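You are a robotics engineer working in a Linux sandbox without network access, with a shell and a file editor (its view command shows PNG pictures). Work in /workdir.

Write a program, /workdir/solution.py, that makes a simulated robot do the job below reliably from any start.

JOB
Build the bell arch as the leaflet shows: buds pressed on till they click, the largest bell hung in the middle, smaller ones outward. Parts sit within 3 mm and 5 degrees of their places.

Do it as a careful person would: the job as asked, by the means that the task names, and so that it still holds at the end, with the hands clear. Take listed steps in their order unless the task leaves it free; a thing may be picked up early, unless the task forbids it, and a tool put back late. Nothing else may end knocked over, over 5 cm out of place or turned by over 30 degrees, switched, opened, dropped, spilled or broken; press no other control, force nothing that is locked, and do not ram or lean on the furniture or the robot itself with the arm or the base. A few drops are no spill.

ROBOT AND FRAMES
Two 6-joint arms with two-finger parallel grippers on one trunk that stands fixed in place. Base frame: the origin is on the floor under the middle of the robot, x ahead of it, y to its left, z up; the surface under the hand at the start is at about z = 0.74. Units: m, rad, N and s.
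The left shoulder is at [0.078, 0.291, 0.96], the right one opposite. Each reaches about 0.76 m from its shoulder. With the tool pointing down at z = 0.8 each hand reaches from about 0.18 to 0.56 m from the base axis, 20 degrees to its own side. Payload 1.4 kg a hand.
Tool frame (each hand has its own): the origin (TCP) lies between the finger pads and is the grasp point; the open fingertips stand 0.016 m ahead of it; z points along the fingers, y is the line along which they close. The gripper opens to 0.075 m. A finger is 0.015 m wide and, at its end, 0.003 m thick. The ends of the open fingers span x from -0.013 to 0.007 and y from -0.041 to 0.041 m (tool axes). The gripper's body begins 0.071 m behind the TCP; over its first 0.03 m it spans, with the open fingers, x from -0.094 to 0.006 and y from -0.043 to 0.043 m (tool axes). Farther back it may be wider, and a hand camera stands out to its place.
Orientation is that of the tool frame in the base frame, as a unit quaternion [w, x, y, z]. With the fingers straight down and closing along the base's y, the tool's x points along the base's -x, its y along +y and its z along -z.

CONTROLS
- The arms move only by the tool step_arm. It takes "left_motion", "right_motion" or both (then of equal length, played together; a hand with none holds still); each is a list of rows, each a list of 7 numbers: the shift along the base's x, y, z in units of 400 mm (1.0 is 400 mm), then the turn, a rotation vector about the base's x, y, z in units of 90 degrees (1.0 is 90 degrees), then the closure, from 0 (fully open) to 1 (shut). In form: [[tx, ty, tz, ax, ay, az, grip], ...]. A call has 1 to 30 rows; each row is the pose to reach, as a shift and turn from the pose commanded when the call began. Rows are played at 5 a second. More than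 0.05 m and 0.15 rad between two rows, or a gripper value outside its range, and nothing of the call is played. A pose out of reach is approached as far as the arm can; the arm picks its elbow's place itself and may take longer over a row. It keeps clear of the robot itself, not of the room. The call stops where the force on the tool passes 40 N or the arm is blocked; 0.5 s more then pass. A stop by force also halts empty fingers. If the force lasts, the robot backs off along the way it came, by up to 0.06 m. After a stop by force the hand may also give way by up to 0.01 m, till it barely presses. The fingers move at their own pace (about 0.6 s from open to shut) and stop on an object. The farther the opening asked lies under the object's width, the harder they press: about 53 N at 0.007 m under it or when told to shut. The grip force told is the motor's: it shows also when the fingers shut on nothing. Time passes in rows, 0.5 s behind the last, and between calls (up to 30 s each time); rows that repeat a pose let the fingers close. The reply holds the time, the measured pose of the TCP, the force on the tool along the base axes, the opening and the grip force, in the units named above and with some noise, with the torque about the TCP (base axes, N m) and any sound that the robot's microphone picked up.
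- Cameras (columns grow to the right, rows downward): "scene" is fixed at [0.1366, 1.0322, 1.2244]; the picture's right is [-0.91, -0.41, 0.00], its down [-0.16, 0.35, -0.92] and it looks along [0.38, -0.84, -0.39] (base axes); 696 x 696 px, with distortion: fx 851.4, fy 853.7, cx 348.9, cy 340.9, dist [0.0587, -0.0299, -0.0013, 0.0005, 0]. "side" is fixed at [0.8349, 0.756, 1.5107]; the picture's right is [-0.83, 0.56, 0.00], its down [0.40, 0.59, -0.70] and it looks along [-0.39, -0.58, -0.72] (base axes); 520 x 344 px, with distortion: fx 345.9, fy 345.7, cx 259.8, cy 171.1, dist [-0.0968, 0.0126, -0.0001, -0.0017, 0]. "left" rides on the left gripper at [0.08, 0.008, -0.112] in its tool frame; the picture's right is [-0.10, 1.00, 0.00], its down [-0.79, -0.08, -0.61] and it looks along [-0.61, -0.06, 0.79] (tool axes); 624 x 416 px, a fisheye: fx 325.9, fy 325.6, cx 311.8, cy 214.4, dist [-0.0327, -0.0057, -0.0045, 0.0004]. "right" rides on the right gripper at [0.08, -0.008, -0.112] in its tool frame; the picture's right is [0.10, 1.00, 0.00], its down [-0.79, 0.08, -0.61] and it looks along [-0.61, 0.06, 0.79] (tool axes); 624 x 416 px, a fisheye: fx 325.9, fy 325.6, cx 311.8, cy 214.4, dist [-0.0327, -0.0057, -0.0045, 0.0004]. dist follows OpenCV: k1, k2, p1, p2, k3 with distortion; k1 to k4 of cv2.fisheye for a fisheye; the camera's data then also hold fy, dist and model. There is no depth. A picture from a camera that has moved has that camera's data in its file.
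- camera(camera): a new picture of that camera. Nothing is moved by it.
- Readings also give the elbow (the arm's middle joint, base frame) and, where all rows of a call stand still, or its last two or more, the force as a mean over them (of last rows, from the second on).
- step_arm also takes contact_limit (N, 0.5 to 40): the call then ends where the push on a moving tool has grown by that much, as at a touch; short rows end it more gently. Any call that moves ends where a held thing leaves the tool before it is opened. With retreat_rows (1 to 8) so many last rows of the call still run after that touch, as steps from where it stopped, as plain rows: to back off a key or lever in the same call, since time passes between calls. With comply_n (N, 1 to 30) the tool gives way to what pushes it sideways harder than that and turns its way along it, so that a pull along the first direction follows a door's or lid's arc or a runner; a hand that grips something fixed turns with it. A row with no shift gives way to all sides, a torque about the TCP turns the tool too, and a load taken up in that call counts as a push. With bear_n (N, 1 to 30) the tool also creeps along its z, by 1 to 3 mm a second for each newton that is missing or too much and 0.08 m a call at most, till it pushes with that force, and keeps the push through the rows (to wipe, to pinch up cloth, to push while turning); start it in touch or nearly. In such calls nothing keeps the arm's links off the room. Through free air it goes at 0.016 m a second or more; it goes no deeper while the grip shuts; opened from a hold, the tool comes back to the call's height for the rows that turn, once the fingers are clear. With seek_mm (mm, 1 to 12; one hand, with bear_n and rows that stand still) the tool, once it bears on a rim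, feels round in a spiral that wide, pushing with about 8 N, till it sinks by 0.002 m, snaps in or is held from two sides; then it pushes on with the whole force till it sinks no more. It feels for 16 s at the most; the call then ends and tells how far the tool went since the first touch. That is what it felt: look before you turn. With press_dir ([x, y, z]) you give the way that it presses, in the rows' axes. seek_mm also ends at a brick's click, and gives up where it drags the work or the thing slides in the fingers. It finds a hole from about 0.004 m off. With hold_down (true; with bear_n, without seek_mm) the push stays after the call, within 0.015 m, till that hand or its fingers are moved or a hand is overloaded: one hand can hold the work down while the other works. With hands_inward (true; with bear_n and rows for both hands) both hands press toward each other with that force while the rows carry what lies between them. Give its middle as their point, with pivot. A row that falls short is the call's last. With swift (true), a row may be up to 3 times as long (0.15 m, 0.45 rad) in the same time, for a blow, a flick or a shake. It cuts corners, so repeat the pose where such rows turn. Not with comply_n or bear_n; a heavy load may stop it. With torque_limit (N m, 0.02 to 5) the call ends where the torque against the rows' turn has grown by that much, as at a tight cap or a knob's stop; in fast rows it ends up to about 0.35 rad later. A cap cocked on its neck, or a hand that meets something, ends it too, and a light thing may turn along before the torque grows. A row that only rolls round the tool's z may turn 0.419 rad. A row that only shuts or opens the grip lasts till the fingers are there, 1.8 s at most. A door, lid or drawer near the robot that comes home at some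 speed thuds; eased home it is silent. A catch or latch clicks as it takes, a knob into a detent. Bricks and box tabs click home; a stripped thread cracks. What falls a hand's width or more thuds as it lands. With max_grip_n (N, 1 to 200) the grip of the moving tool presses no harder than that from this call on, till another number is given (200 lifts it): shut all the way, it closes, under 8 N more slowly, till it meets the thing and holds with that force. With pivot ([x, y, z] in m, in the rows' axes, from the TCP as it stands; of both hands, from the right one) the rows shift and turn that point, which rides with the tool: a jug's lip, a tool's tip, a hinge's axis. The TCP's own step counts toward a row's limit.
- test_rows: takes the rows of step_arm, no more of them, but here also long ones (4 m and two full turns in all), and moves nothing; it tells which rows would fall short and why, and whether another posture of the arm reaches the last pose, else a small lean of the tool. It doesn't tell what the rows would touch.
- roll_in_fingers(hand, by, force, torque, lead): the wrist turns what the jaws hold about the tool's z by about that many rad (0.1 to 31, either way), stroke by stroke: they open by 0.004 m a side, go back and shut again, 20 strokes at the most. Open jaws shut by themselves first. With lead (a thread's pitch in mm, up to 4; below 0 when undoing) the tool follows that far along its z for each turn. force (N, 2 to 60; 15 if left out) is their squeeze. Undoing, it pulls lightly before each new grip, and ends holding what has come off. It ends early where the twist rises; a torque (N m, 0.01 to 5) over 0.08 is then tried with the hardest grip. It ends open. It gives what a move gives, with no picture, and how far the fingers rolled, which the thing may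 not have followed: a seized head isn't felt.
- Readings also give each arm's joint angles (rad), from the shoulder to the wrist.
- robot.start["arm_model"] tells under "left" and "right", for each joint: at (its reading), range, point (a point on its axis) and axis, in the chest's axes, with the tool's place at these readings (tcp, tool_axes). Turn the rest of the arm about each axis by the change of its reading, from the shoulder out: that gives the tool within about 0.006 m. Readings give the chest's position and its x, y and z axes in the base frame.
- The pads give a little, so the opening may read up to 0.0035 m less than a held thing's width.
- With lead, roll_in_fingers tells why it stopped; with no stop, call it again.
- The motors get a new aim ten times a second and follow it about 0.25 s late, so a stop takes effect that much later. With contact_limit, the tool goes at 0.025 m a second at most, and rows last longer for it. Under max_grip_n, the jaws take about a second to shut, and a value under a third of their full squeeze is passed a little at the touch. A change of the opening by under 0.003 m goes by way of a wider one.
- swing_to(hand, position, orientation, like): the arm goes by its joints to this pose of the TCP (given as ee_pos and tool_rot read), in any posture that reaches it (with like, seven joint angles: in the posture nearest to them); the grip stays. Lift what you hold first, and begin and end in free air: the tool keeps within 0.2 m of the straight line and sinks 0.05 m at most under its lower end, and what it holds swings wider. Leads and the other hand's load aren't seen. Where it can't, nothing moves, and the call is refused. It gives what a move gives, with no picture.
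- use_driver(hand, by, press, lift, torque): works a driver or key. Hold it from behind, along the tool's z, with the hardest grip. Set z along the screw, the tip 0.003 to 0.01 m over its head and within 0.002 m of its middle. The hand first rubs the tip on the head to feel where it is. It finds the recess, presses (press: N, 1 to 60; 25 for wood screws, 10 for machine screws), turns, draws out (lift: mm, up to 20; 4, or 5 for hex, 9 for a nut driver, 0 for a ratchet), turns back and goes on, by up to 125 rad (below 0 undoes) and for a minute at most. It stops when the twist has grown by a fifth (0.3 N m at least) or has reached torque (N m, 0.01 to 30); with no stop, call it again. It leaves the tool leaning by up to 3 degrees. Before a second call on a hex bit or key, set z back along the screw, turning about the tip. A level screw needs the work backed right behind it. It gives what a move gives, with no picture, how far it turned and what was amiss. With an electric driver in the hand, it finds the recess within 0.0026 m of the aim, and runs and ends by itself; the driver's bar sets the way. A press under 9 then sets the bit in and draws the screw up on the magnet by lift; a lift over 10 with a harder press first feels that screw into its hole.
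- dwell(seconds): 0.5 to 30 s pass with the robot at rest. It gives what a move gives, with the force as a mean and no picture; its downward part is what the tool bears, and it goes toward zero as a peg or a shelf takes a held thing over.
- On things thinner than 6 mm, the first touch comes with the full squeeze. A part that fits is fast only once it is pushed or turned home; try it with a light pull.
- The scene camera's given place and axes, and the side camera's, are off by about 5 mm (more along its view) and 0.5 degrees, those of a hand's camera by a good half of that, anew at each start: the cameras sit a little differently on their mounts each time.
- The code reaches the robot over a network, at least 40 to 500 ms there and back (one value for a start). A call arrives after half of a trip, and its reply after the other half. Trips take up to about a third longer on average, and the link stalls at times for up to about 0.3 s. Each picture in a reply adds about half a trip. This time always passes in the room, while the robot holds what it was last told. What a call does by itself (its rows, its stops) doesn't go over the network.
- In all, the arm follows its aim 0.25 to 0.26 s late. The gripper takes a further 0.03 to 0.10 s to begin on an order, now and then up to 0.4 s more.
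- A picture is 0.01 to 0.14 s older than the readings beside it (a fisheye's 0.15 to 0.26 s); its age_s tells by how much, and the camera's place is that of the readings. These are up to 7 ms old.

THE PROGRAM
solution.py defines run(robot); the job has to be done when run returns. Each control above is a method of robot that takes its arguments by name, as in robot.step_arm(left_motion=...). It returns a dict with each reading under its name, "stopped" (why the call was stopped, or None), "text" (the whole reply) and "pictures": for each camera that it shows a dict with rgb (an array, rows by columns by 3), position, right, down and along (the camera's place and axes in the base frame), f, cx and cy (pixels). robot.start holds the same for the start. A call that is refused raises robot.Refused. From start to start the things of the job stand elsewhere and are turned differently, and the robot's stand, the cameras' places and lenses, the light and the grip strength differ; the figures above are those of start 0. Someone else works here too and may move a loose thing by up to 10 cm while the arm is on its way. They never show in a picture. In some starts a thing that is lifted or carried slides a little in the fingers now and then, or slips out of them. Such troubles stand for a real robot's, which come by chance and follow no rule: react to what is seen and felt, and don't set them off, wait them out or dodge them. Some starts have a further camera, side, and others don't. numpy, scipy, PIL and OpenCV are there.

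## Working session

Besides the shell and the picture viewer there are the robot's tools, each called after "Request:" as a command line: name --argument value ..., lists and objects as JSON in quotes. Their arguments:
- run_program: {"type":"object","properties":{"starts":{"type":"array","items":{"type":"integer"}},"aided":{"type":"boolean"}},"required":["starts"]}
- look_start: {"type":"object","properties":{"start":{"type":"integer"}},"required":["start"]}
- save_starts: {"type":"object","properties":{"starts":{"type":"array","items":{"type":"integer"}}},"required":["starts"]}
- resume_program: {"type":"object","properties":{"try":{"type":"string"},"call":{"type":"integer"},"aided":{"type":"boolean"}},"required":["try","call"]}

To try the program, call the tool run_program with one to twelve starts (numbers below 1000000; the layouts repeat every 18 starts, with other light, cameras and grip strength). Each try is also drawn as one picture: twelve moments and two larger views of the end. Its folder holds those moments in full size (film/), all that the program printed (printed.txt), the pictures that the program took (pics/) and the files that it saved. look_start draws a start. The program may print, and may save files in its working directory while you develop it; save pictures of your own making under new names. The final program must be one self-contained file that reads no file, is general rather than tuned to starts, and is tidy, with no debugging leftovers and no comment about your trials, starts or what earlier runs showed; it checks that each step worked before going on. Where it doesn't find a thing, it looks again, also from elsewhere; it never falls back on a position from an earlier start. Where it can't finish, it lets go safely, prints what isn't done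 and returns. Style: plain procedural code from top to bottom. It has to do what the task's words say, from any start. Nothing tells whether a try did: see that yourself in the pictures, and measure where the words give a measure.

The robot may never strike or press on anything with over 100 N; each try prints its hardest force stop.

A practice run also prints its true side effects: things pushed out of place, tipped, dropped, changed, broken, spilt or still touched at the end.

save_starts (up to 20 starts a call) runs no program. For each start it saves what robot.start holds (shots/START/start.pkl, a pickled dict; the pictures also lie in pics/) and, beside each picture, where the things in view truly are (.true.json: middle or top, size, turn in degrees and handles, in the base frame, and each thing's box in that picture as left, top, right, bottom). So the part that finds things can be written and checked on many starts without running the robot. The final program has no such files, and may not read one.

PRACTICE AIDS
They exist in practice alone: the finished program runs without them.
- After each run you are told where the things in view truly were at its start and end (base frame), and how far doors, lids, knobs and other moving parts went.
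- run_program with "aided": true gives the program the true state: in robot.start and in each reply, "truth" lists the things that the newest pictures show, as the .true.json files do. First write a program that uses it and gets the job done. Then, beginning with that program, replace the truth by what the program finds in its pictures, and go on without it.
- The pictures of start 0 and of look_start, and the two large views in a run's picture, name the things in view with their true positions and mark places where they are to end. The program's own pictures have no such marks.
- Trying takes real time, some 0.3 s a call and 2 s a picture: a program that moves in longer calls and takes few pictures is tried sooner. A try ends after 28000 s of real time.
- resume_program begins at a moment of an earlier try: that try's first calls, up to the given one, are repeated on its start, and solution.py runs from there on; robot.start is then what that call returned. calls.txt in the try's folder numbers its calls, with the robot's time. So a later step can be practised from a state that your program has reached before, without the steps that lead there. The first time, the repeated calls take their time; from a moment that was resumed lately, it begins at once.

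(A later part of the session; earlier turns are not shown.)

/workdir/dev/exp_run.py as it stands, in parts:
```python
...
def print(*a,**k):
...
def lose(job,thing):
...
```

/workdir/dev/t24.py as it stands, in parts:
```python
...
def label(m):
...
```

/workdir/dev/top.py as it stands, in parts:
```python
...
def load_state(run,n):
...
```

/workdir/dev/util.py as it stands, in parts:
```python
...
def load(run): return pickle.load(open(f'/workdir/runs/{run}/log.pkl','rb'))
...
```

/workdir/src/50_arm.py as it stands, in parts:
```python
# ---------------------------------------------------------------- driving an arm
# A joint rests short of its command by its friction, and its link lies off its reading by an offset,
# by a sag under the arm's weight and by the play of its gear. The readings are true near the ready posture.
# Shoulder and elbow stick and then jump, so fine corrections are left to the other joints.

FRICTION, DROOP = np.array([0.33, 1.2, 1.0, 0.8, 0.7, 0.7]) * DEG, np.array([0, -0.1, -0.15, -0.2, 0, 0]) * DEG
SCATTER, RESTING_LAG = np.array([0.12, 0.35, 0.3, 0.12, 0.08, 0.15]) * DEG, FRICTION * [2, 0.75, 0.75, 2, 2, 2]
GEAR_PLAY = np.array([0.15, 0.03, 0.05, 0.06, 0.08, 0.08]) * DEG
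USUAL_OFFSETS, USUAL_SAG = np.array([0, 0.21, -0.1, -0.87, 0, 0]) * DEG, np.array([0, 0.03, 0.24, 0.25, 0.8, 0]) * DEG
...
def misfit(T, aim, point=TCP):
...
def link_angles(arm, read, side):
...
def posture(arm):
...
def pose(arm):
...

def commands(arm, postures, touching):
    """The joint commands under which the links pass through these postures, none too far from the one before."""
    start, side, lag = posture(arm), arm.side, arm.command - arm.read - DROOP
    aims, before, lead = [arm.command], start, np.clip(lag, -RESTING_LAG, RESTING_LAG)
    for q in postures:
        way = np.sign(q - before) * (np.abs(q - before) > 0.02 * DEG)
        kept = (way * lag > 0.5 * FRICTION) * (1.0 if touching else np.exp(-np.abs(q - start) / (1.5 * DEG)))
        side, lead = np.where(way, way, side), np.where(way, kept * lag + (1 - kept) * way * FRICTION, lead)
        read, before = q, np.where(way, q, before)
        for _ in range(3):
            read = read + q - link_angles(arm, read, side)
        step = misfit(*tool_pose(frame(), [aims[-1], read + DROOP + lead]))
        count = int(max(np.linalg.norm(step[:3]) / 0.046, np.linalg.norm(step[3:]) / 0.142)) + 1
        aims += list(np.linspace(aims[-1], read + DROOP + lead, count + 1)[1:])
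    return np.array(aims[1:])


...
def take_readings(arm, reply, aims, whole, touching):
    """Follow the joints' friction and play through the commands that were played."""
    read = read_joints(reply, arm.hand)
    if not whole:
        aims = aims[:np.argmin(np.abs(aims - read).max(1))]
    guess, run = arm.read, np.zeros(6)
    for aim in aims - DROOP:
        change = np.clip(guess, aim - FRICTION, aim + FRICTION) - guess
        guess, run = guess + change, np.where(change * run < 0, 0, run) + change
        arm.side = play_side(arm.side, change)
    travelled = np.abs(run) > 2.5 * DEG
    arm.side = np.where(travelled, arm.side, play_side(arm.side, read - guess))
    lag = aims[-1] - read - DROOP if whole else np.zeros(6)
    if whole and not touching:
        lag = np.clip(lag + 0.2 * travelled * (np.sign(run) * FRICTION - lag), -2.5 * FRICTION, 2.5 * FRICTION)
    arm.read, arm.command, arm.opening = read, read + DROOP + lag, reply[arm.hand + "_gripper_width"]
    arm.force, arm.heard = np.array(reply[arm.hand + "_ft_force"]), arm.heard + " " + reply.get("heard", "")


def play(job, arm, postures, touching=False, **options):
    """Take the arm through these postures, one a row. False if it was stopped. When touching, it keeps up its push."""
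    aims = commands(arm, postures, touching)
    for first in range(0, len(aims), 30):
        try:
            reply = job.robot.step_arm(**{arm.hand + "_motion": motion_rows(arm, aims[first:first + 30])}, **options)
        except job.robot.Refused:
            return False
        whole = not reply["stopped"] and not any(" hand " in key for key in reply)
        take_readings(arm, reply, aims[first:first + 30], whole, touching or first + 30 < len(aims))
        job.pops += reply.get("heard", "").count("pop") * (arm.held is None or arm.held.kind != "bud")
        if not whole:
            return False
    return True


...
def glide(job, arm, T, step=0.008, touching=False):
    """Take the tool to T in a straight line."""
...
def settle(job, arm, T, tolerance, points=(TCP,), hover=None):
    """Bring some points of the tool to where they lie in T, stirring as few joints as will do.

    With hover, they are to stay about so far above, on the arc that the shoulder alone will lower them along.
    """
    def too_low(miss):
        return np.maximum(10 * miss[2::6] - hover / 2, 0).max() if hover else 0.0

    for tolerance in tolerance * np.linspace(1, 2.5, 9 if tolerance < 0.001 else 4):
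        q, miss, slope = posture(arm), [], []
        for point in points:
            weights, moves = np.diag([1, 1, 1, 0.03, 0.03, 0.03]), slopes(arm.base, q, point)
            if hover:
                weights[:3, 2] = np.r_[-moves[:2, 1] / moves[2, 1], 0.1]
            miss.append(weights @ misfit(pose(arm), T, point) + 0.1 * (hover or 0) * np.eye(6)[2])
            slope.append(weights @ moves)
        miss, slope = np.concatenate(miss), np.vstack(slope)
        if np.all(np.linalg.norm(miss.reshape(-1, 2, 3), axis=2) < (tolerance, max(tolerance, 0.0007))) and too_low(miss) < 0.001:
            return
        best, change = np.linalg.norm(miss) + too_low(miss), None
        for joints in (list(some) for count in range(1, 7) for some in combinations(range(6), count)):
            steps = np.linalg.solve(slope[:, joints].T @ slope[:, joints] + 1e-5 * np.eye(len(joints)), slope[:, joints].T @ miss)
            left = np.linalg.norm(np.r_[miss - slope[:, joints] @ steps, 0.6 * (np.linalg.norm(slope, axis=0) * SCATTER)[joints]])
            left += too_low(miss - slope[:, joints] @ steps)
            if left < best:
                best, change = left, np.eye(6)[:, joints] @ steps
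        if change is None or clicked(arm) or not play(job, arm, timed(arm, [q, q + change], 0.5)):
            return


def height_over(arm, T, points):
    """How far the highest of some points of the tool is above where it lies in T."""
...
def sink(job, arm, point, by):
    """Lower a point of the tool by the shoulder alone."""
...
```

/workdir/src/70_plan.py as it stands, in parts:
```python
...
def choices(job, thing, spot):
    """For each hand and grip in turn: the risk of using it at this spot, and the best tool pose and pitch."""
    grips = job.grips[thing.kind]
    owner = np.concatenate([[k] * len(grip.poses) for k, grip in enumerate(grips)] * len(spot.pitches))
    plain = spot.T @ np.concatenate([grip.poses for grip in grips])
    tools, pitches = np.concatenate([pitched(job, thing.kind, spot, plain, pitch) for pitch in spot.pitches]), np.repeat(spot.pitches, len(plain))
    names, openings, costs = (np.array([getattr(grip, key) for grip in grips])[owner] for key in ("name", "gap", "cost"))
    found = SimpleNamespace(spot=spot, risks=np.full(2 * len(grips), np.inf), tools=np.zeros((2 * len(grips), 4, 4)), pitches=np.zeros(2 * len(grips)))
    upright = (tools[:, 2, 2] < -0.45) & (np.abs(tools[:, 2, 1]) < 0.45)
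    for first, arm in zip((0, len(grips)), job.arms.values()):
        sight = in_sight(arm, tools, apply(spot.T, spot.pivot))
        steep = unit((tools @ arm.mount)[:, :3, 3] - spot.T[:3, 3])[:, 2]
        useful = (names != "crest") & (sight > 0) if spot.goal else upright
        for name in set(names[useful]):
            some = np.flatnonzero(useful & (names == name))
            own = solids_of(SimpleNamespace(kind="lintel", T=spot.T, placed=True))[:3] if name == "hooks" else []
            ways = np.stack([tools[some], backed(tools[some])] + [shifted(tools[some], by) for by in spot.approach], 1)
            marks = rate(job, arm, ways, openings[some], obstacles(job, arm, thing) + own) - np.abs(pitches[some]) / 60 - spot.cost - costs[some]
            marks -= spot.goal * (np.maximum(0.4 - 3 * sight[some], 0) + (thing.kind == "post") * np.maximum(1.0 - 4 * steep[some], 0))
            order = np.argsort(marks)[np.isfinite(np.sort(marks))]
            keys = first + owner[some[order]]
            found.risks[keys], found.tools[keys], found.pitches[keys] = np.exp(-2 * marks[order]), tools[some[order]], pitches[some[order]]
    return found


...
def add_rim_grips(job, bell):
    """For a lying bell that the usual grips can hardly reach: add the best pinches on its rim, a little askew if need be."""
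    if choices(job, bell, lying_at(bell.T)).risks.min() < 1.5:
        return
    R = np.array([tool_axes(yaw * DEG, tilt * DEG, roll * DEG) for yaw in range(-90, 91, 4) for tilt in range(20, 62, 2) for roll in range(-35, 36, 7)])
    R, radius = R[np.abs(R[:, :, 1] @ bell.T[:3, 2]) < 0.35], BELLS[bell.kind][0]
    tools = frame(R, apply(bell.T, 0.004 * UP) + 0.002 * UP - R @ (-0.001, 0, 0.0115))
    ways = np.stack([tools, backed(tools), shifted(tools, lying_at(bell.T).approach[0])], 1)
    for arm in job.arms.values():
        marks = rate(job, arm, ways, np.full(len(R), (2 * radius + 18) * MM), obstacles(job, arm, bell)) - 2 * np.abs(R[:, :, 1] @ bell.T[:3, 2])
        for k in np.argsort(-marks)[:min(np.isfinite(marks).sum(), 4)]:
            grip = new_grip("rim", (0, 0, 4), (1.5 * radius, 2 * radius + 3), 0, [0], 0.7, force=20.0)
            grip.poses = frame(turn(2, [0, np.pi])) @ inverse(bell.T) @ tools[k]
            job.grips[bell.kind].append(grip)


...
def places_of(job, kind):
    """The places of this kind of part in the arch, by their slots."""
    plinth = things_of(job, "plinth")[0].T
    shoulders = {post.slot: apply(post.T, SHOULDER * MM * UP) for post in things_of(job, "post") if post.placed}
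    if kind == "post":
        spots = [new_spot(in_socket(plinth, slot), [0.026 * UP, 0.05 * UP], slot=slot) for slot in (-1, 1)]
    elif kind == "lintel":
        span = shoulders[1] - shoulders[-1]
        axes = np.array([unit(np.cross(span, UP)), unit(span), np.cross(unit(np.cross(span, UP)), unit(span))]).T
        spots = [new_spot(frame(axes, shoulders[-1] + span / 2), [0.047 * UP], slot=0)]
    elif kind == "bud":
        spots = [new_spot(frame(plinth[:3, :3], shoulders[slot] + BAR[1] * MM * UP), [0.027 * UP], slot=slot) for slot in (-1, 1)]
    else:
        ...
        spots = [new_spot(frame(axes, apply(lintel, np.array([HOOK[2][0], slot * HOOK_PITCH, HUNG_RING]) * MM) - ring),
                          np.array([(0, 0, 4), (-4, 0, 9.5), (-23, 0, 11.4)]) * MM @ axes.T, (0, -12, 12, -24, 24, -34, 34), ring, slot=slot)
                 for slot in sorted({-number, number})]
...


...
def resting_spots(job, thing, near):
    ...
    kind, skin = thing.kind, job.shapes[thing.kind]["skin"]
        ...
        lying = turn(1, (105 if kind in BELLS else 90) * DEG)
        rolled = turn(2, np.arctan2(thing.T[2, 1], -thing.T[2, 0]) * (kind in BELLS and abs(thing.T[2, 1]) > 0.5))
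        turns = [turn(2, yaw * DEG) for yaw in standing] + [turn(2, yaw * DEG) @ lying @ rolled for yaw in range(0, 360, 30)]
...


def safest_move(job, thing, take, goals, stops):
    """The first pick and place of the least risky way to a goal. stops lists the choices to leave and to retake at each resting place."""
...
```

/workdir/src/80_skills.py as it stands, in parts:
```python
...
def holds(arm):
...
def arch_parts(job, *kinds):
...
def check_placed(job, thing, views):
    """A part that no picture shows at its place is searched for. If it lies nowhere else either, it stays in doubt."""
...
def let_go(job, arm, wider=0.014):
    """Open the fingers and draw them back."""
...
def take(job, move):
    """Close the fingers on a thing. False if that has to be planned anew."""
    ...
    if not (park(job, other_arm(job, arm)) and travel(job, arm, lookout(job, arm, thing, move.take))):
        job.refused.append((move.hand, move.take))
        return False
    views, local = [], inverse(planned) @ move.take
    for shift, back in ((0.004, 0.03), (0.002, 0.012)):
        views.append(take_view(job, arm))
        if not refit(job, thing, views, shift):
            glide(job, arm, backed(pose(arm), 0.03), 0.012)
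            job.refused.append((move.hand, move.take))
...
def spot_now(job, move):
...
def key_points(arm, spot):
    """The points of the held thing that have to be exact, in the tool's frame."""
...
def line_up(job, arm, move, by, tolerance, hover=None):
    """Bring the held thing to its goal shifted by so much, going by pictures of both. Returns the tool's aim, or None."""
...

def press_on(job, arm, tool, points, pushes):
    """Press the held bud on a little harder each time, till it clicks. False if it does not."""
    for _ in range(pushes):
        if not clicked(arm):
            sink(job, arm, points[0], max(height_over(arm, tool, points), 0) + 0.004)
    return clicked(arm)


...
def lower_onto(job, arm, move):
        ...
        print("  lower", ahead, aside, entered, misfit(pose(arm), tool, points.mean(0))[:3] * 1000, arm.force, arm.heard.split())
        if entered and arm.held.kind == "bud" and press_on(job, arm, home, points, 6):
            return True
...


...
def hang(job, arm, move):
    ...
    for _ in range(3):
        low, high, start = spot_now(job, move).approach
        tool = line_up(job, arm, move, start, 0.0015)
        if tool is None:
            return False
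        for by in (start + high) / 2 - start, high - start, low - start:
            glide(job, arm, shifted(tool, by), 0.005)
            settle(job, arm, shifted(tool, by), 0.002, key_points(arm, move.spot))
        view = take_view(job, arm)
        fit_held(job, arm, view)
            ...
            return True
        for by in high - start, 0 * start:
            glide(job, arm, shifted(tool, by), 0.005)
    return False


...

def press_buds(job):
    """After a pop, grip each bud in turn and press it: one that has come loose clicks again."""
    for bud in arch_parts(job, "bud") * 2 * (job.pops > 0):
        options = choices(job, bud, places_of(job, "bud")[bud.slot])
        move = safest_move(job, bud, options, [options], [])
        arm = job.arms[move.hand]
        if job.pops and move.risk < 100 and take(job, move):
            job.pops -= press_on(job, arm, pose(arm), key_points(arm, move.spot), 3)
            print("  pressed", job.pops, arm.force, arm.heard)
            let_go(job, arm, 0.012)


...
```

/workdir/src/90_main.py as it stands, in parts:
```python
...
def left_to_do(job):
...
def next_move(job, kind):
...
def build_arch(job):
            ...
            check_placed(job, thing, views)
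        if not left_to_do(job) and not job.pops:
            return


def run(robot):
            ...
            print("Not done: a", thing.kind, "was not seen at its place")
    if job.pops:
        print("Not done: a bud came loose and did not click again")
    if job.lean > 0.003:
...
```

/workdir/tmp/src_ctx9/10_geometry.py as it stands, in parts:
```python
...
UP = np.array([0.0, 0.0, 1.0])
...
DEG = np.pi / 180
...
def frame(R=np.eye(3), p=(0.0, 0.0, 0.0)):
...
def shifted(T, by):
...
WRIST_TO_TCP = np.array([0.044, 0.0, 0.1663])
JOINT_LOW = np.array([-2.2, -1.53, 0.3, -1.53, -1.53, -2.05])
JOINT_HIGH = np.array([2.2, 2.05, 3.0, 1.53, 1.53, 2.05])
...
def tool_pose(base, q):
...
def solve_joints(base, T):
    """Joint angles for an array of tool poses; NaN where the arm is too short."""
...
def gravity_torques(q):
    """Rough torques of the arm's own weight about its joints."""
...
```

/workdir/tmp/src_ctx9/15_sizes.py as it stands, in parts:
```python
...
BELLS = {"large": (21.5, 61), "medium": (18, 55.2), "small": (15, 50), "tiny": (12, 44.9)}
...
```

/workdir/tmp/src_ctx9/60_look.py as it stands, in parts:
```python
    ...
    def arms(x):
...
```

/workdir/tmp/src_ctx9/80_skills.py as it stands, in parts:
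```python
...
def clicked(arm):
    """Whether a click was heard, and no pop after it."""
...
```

View /workdir/tmp/a.png

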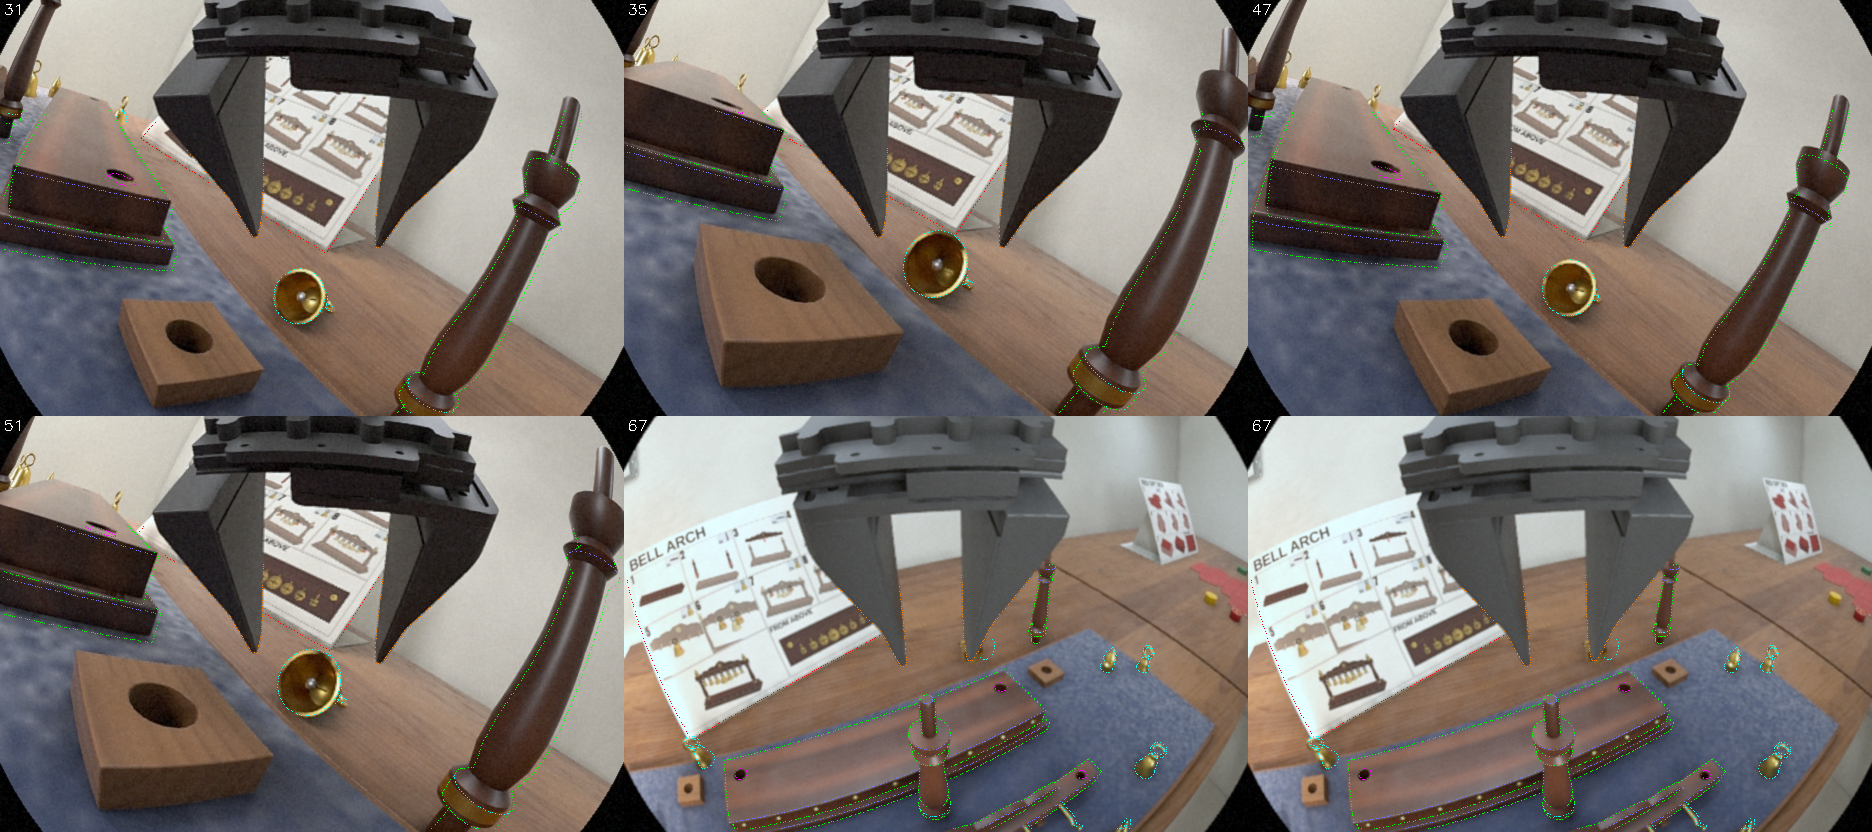

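```bash
cd /workdir/dev && python t75.py 015_start48:30:43; cat t24.py
```

```text
015_start48:30:43
30 21 read [ 59.4  63.9  13.9] dcmd [ 49.   61.2 -36.3 -68.6  -2.5] dread [ 48.6  60.2 -35.8 -67.1  -2. ] lag [-0.2  1.3 -1.2 -1.   0.3]
31 believed lag [-0.1  1.2 -1.1 -1.1  0.3]
32 6 read [ 71.4  47.2  18. ] dcmd [  1.4  12.6 -16.9   6.2  -2.6] dread [  0.7  12.  -16.7   4.1  -1.2] lag [ 0.5  1.9 -1.4  1.1 -1.1]
33 3 read [ 71.   48.4  17.3] dcmd [-0.  -0.8  3.8 -3.4 -0.4] dread [ 0.2 -0.5  1.2 -0.7 -0.8] lag [ 0.3  1.5  1.2 -1.5 -0.7]
34 3 read [ 70.6  50.2  15.4] dcmd [ 0.  -0.5  1.3 -1.4  2. ] dread [-0.  -0.3  1.8 -1.9  0.8] lag [ 0.3  1.4  0.7 -1.1  0.5]
35 believed lag [ 0.4  1.1  0.9 -1.3  0.4]
36 4 read [ 78.2  35.5  21.7] dcmd [  0.1   9.  -17.7   9.8  -2.1] dread [  0.1   7.6 -14.6   6.3  -0.7] lag [ 0.3  2.8 -2.3  2.4 -0.9]
37 3 read [ 76.6  40.7  19.3] dcmd [ 0.  -1.4  5.3 -4.2 -0.3] dread [ 0.  -1.6  5.2 -2.3 -0.4] lag [ 0.3  3.  -2.3  0.6 -0.7]
38 4 read [ 87.5  21.   28.9] dcmd [-1.1  nan  nan  nan  1.9] dread [ -0.3  10.9 -19.7   9.6   0.3] lag [-0.5  nan  nan  nan  0.9]
39 3 read [ 88.8  16.3  30.5] dcmd [  0.  nan  nan  nan   0.] dread [-0.   1.3 -4.7  1.5  0.2] lag [-0.4  nan  nan  nan  0.7]
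40 3 read [ 91.4  15.5  34.2] dcmd [ -0.  nan  nan  nan   0.] dread [-0.1  2.6 -0.8  3.7  0.2] lag [-0.4  nan  nan  nan  0.5]
41 4 read [ 86.9  17.7  31.1] dcmd [-0.   nan  nan  nan -1.5] dread [-0.  -4.5  2.2 -3.1 -0.2] lag [-0.4  nan  nan  nan -0.8]
42 3 read [ 87.   22.6  26.7] dcmd [-0.   nan  nan  nan  1.7] dread [-0.   0.1  4.9 -4.4  0.2] lag [-0.4  0.3 -2.2  2.6  0.7]
43 2 read [ 88.1  20.4  28. ] dcmd [ 0.  0. -0.  0.  0.] dread [-0.   1.1 -2.2  1.3  0.3] lag [-0.3 -0.8 -0.   1.3  0.4]
from top import *
def label(m):
    g=m.grip; return f"{m.thing.kind[:2]}{'' if m.spot.goal else '~' if m.spot.T[2,2]>.9 else '_'}{m.hand[0].upper()}{g.name[0]}{g.tilt}"+(f'p{m.pitch:.0f}' if m.pitch else '')+(f'({m.risk:.1f})' if m.risk>.6 else '')
def simulate(n,job=None,until=None):
    job=job or load_world(n); out=[]; t0=time.time()
    for kind in STEPS:
        if kind==until: return job
        for it in range(12):
            if all(t.placed for t in things_of(job,kind)): break
            m=next_move(job,kind)
            if m is None:
                t=[t for t in things_of(job,kind) if not t.placed][0]; g=goals_of(job,kind)[0]
                out.append(f'{kind}:FAIL(take{np.isfinite(choices(job,t,lying_at(t.T)).risks).sum()},leave{np.isfinite(choices(job,t,g).risks).sum()})'); t.T,t.placed,t.slot=g.T,True,g.slot; continue
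            out.append(label(m)); m.thing.T=m.spot.T; m.thing.moves+=1
            if m.spot.goal: m.thing.placed,m.thing.slot=True,m.spot.slot
    print(n,f'{time.time()-t0:.0f}s',*out,flush=True)
if __name__=='__main__':
    for n in [int(a) for a in sys.argv[1:]]: simulate(n)
```

```bash
cd /workdir && rm -rf tmp/src_ctx10 && cp -r src tmp/src_ctx10 && python - <<'EOF'
import re
def sub(f,a,b,c=1):
    s=open(f).read(); assert s.count(a)>=1,(f,a); assert c==0 or s.count(a)==c,(f,a,s.count(a)); open(f,'w').write(s.replace(a,b))
sub('src/10_geometry.py','JOINT_LOW = np.array([-2.2, -1.53, 0.3,','JOINT_LOW = np.array([-2.2, -1.53, 0.42,')
f='src/50_arm.py'
sub(f,'''# A joint rests short of its command by its friction, and its link lies off its reading by an offset,
# by a sag under the arm's weight and by the play of its gear. The readings are true near the ready posture.
''','''# A joint rests short of its command by a friction that grows with its load, and its link lies off its reading by an offset,
# by a sag under the arm's weight and by the play of its gear. The readings are true near the ready posture.
''')
sub(f,'''FRICTION, DROOP = np.array([0.33, 1.2, 1.0, 0.8, 0.7, 0.7]) * DEG, np.array([0, -0.1, -0.15, -0.2, 0, 0]) * DEG
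SCATTER, RESTING_LAG = np.array([0.12, 0.35, 0.3, 0.12, 0.08, 0.15]) * DEG, FRICTION * [2, 0.75, 0.75, 2, 2, 2]
''','''FRICTION, LOAD_FRICTION = np.array([0.4, 0.28, 0.4, 0.72, 0.68, 0.74]) * DEG, np.array([0, 0.13, 0.115, 0.3, 0.78, 0]) * DEG
DROOP, RESTING_LAG = np.array([0, -0.033, -0.035, -0.17, -0.6, 0]) * DEG, np.array([2, 0.75, 0.75, 2, 2, 2])
SCATTER = np.array([0.12, 0.35, 0.3, 0.12, 0.08, 0.15]) * DEG
''')
sub(f,'''def commands(arm, postures, touching):
    """The joint commands under which the links pass through these postures, none too far from the one before."""
    start, side, lag = posture(arm), arm.side, arm.command - arm.read - DROOP
    aims, before, lead = [arm.command], start, np.clip(lag, -RESTING_LAG, RESTING_LAG)
    for q in postures:
        way = np.sign(q - before) * (np.abs(q - before) > 0.02 * DEG)
        kept = (way * lag > 0.5 * FRICTION) * (1.0 if touching else np.exp(-np.abs(q - start) / (1.5 * DEG)))
        side, lead = np.where(way, way, side), np.where(way, kept * lag + (1 - kept) * way * FRICTION, lead)
        read, before = q, np.where(way, q, before)
        for _ in range(3):
            read = read + q - link_angles(arm, read, side)
        step = misfit(*tool_pose(frame(), [aims[-1], read + DROOP + lead]))
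        count = int(max(np.linalg.norm(step[:3]) / 0.046, np.linalg.norm(step[3:]) / 0.142)) + 1
        aims += list(np.linspace(aims[-1], read + DROOP + lead, count + 1)[1:])
    return np.array(aims[1:])
''','''def friction_at(q):
    """Each joint's friction in this posture, and the lead that its command needs to bear the load."""
    torques = gravity_torques(q)
    return FRICTION + LOAD_FRICTION * np.abs(torques), DROOP * torques


def commands(arm, postures, touching):
    """The joint commands under which the links pass through these postures, none too far from the one before."""
    start, side, (friction, droop) = posture(arm), arm.side, friction_at(arm.read)
    lag = (arm.command - arm.read - droop) / friction
    aims, before, lead = [arm.command], start, np.clip(lag, -RESTING_LAG, RESTING_LAG)
    for q in postures:
        way = np.sign(q - before) * (np.abs(q - before) > 0.02 * DEG)
        kept = (way * lag > 0.5) * (1.0 if touching else np.exp(-np.abs(q - start) / (1.5 * DEG)))
        side, lead = np.where(way, way, side), np.where(way, kept * lag + (1 - kept) * way, lead)
        read, before = q, np.where(way, q, before)
        for _ in range(3):
            read = read + q - link_angles(arm, read, side)
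        friction, droop = friction_at(read)
        aim = read + droop + lead * friction
        step = misfit(*tool_pose(frame(), [aims[-1], aim]))
        count = int(max(np.linalg.norm(step[:3]) / 0.046, np.linalg.norm(step[3:]) / 0.142)) + 1
        aims += list(np.linspace(aims[-1], aim, count + 1)[1:])
    return np.array(aims[1:])
''')
sub(f,'''    guess, run = arm.read, np.zeros(6)
    for aim in aims - DROOP:
        change = np.clip(guess, aim - FRICTION, aim + FRICTION) - guess
''','''    guess, run, (friction, droop) = arm.read, np.zeros(6), friction_at(read)
    for aim in aims - droop:
        change = np.clip(guess, aim - friction, aim + friction) - guess
''')
sub(f,'''    lag = aims[-1] - read - DROOP if whole else np.zeros(6)
    if whole and not touching:
        lag = np.clip(lag + 0.2 * travelled * (np.sign(run) * FRICTION - lag), -2.5 * FRICTION, 2.5 * FRICTION)
    arm.read, arm.command, arm.opening = read, read + DROOP + lag, reply[arm.hand + "_gripper_width"]
''','''    lag = (aims[-1] - read if whole else 0) - droop
    if whole and not touching:
        lag = np.clip(lag + 0.2 * travelled * (np.sign(run) * friction - lag), -2.5 * friction, 2.5 * friction)
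    arm.read, arm.command, arm.opening = read, read + droop + lag, reply[arm.hand + "_gripper_width"]
''')
sub(f,'''        job.pops += reply.get("heard", "").count("pop") * (arm.held is None or arm.held.kind != "bud")
''','''        job.clicks += sum(sign * reply.get("heard", "").count(sound) for sound, sign in (("snap", 1), ("click", 1), ("pop", -1)))
''')
sub(f,'''            left += too_low(miss - slope[:, joints] @ steps)
''','''            left += too_low(miss - slope[:, joints] @ steps) + 0.1 * steps @ steps
''')
f='src/70_plan.py'
sub(f,'''(kind in BELLS and abs(thing.T[2, 1]) > 0.5))''','''(kind in BELLS and thing.T[2, 2] < 0.5))''')
sub(f,'''        for k in np.argsort(-marks)[:min(np.isfinite(marks).sum(), 4)]:
            grip =''','''        slants = np.round(R[:, 2, 1] / 0.12)
        for k in {np.argmax(np.where(slants == slant, marks, -np.inf)) for slant in slants[np.isfinite(marks)]}:
            grip =''')
sub(f,'''(thing.kind == "post") * np.maximum(1.0 - 4 * steep[some], 0))''','''(thing.kind == "post") * np.maximum(1.0 - 4 * steep[some], 0) + 0.2 * (name == "side"))''')
f='src/90_main.py'
sub(f,'pops=0','clicks=0')
sub(f,'if not left_to_do(job) and not job.pops:','if not left_to_do(job) and not loose_buds(job):')
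sub(f,'    if job.pops:\n','    if loose_buds(job):\n')
EOF
sed -i 's/pops=0/clicks=0/' dev/top.py; cd dev; python - <<'EOF'
from top import *
from t24 import label
for run in ('015_start48','010_start12'):
    job=load_state(run,28); m=next_move(job,'post'); arm=job.arms[m.hand]; print(label(m),m.risk,solve_joints(arm.base,m.take)/DEG,m.take[:3,1],m.spot.T[:3,3]*1000,m.leave[:3,1],len(job.grips['medium']))
EOF
```

```text
me_Lr0(2.2) 2.2271815313403645 [-29.08  75.99  46.51  11.44  10.82  45.58] [-0.17  0.89 -0.43] [ 416.53 -128.55  776.37] [ 0.48  0.77 -0.43] 431
me_Lr0(4.3) 4.308061676718619 [-30.62  83.55  29.12  25.03  17.06  39.02] [-0.15  0.95 -0.26] [415.53 -67.5  776.37] [ 0.47  0.85 -0.26] 428
```

```bash
cd /workdir && cat > dev/ed.py <<'EOF'
def sub(f,a,b,c=1):
    f='/workdir/src/'+f if not f.startswith('/') else f
    s=open(f).read(); assert s.count(a)>=1,(f,a); assert c==0 or s.count(a)==c,(f,a,s.count(a)); open(f,'w').write(s.replace(a,b))
EOF
cd dev && python - <<'EOF'
from ed import sub
sub('70_plan.py','for slant in slants[np.isfinite(marks)]}','for slant in np.unique(slants[np.isfinite(marks)])}')
sub('70_plan.py','np.array([(0, 0, 4), (-4, 0, 9.5), (-23, 0, 11.4)])','np.array([(0, 0, 5), (-4, 0, 9.5), (-17, 0, 11.4), (-25, 0, 11.4)])')
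f='80_skills.py'
sub(f,'''            job.refused.append((move.hand, move.take))
            lose(job, thing)
            return False
''','''            job.refused.append((move.hand, move.take))
            if thing.placed:
                check_placed(job, thing, views)
            else:
                lose(job, thing)
            return False
''')
sub(f,'''def press_on(job, arm, tool, points, pushes):
    """Press the held bud on a little harder each time, till it clicks. False if it does not."""
    for _ in range(pushes):
        if not clicked(arm):
            sink(job, arm, points[0], max(height_over(arm, tool, points), 0) + 0.004)
    return clicked(arm)
''','''def press_on(job, arm):
    """Press the held bud straight down, a little harder each time, till it clicks; then ease off. False if it does not click."""
    start, point = pose(arm), arm.grasp[None, :3, 3]
    for push in (0.005, 0.005, 0.006, 0.007, 0.008, 0.008, 0.008):
        if not clicked(arm):
            glide(job, arm, shifted(start, (height_over(arm, start, point) - push) * UP), 0.003, touching=True)
            print("  press", misfit(pose(arm), start, point[0])[:3] * 1000, arm.force, arm.heard.split())
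    play(job, arm, [posture(arm)])
    return clicked(arm)
''')
sub(f,'press_on(job, arm, home, points, 6)','press_on(job, arm)')
sub(f,'''        low, high, start = spot_now(job, move).approach
        tool = line_up(job, arm, move, start, 0.0015)
        if tool is None:
            return False
        for by in (start + high) / 2 - start, high - start, low - start:
            glide(job, arm, shifted(tool, by), 0.005)
            settle(job, arm, shifted(tool, by), 0.002, key_points(arm, move.spot))
''','''        way = spot_now(job, move).approach[::-1]
        tool = line_up(job, arm, move, way[0], 0.0015)
        if tool is None:
            return False
        for by in way[1:] - way[0]:
            glide(job, arm, shifted(tool, by), 0.005)
            print("  glide", misfit(pose(arm), shifted(tool, by), key_points(arm, move.spot)[0])[:3] * 1000)
            if not holds(arm):
                return False
            settle(job, arm, shifted(tool, by), 0.002, key_points(arm, move.spot))
''')
sub(f,'''        for by in high - start, 0 * start:
''','''        for by in way[-2::-1] - way[0]:
''')
sub(f,'''def press_buds(job):
    """After a pop, grip each bud in turn and press it: one that has come loose clicks again."""
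    for bud in arch_parts(job, "bud") * 2 * (job.pops > 0):
        options = choices(job, bud, places_of(job, "bud")[bud.slot])
        move = safest_move(job, bud, options, [options], [])
        arm = job.arms[move.hand]
        if job.pops and move.risk < 100 and take(job, move):
            job.pops -= press_on(job, arm, pose(arm), key_points(arm, move.spot), 3)
            print("  pressed", job.pops, arm.force, arm.heard)
            let_go(job, arm, 0.012)
''','''def loose_buds(job):
    """How many of the buds on the arch were heard to pop and have not clicked again."""
    return max(len(arch_parts(job, "bud")) - job.clicks, 0)


def press_buds(job):
    """While a bud is loose, grip each in turn and press it."""
    for bud in arch_parts(job, "bud") * 2:
        if loose_buds(job) and any(bud is thing for thing in job.things):
            options, clicks = choices(job, bud, places_of(job, "bud")[bud.slot]), job.clicks
            move = safest_move(job, bud, options, [options], [])
            if move.risk < 100 and take(job, move):
                if job.clicks <= clicks:
                    press_on(job, job.arms[move.hand])
                print("  pressed", job.clicks)
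                let_go(job, job.arms[move.hand], 0.012)
''')
EOF
cd .. && ./build.sh dev/exp_run.py && cd dev && (python t24.py 0 1 2 3 4 5 6 8 > ../tmp/p1.txt 2>&1 & python t24.py 9 10 11 12 13 15 16 17 > ../tmp/p2.txt 2>&1; wait); cat ../tmp/p1.txt ../tmp/p2.txt | cut -c1-260
```

```text
2359 solution.py
0 82s poLb58 poRb58 li~Lc0 liLh35 buLb30 buLb30 laLr30 meLr30 me_Rs135(1.5) meRs121p34(1.0) smLr20 sm_Ls135(1.6) sm~Ls72p26(1.2) smLr30 tiLr40 ti~Lr10 tiLr40
1 74s sm_Rs135(2.0) poRp20 poLp20 li~Lc-15 liLh35 buRb30 buLb30 la_Ls128(1.0) laLs93p12 meRr30 me~Lr10(0.6) meLr30 smLr30 sm~Ls-58p-20(1.2) smRr30 tiRr40 ti~Rr30 tiLr40
2 65s poLp27 poRb58 li~Lc0 liLh16 buLb30 bu_Rs121(1.3) bu~Ls58p14(0.9) buLb30 la_Ls121(1.3) la~Ls72p22(1.1) laLr20 meLr20 me~Rr30(0.6) meLr20 smLr30 smLr20 tiLr20 ti~Rr30(0.6) tiLr20
3 81s poRp10 poLb65(1.0) li~Lc0 liLh35 buRb30 buLb30 la~Ls30(0.8) laLr30 meRr20 me~Lr-10(0.8) meLr30 smLr30 smLr30 ti_Rs-107(1.3) tiRs79p24(0.7) ti~Rs0(1.6) tiLr40
4 15s poLp20 poLb58 li~Lc0 liLh35 buLb30 buLb30 laLr30 meLr40 meLr30 smLr30 smLr30 tiRr40 ti~Lr0(0.6) tiLr40
5 30s sm~Rr40(0.7) poLp27 poRb58 li~Lc0 liLh35 buRb40 buLb30 laLr30 meLr30 me~Rs30(0.9) meLr30 smRr40 sm~Ls44(0.9) smLr30 tiRr40 tiLr40
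6 34s poLp20 poRp27 li~Lc15 liLh35 buRb30 bu_Ls93(1.3) bu~Ls65p18(0.9) buLb30 laLs107p24(0.7) meLr30 meLr40 smLr30 smRr40 tiLr40 tiRr40
8 32s poLp20 po_Lb114(1.3) po~Rp50(0.7) poLp10 li~Lc0 liLh35 buLb30 buLb20 laLr30 meLr30 me~Rr30 meLr30 smLr30 sm~Lr10 smLr30 tiLr30 tiRr40
Traceback (most recent call last):
  File "/workdir/dev/t24.py", line 18, in <module>
    for n in [int(a) for a in sys.argv[1:]]: simulate(n)
                                             ~~~~~~~~^^^
  File "/workdir/dev/t24.py", line 5, in simulate
    job=job or load_world(n); out=[]; t0=time.time()
               ~~~~~~~~~~^^^
  File "/workdir/dev/top.py", line 4, in load_world
    job=SimpleNamespace(shapes=SH,grips={k:list(v) for k,v in GR.items()},refused=[],reserved=[],early=False,tows=0,clicks=0,lean=9); job.arms,job.board,job.things=pickle.load(open(f'../tmp/world{n}.pkl','rb'))
                                                                                                                                                                                ~~~~^^^^^^^^^^^^^^^^^^^^^^^^^^^^^
FileNotFoundError: [Errno 2] No such file or directory: '../tmp/world9.pkl'
```

```bash
cd /workdir
cat dev/cfg.py; df -h /workdir | tail -1
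```

```text
resume=None
/dev/vda        252G  9.1G   73G  12% /
```

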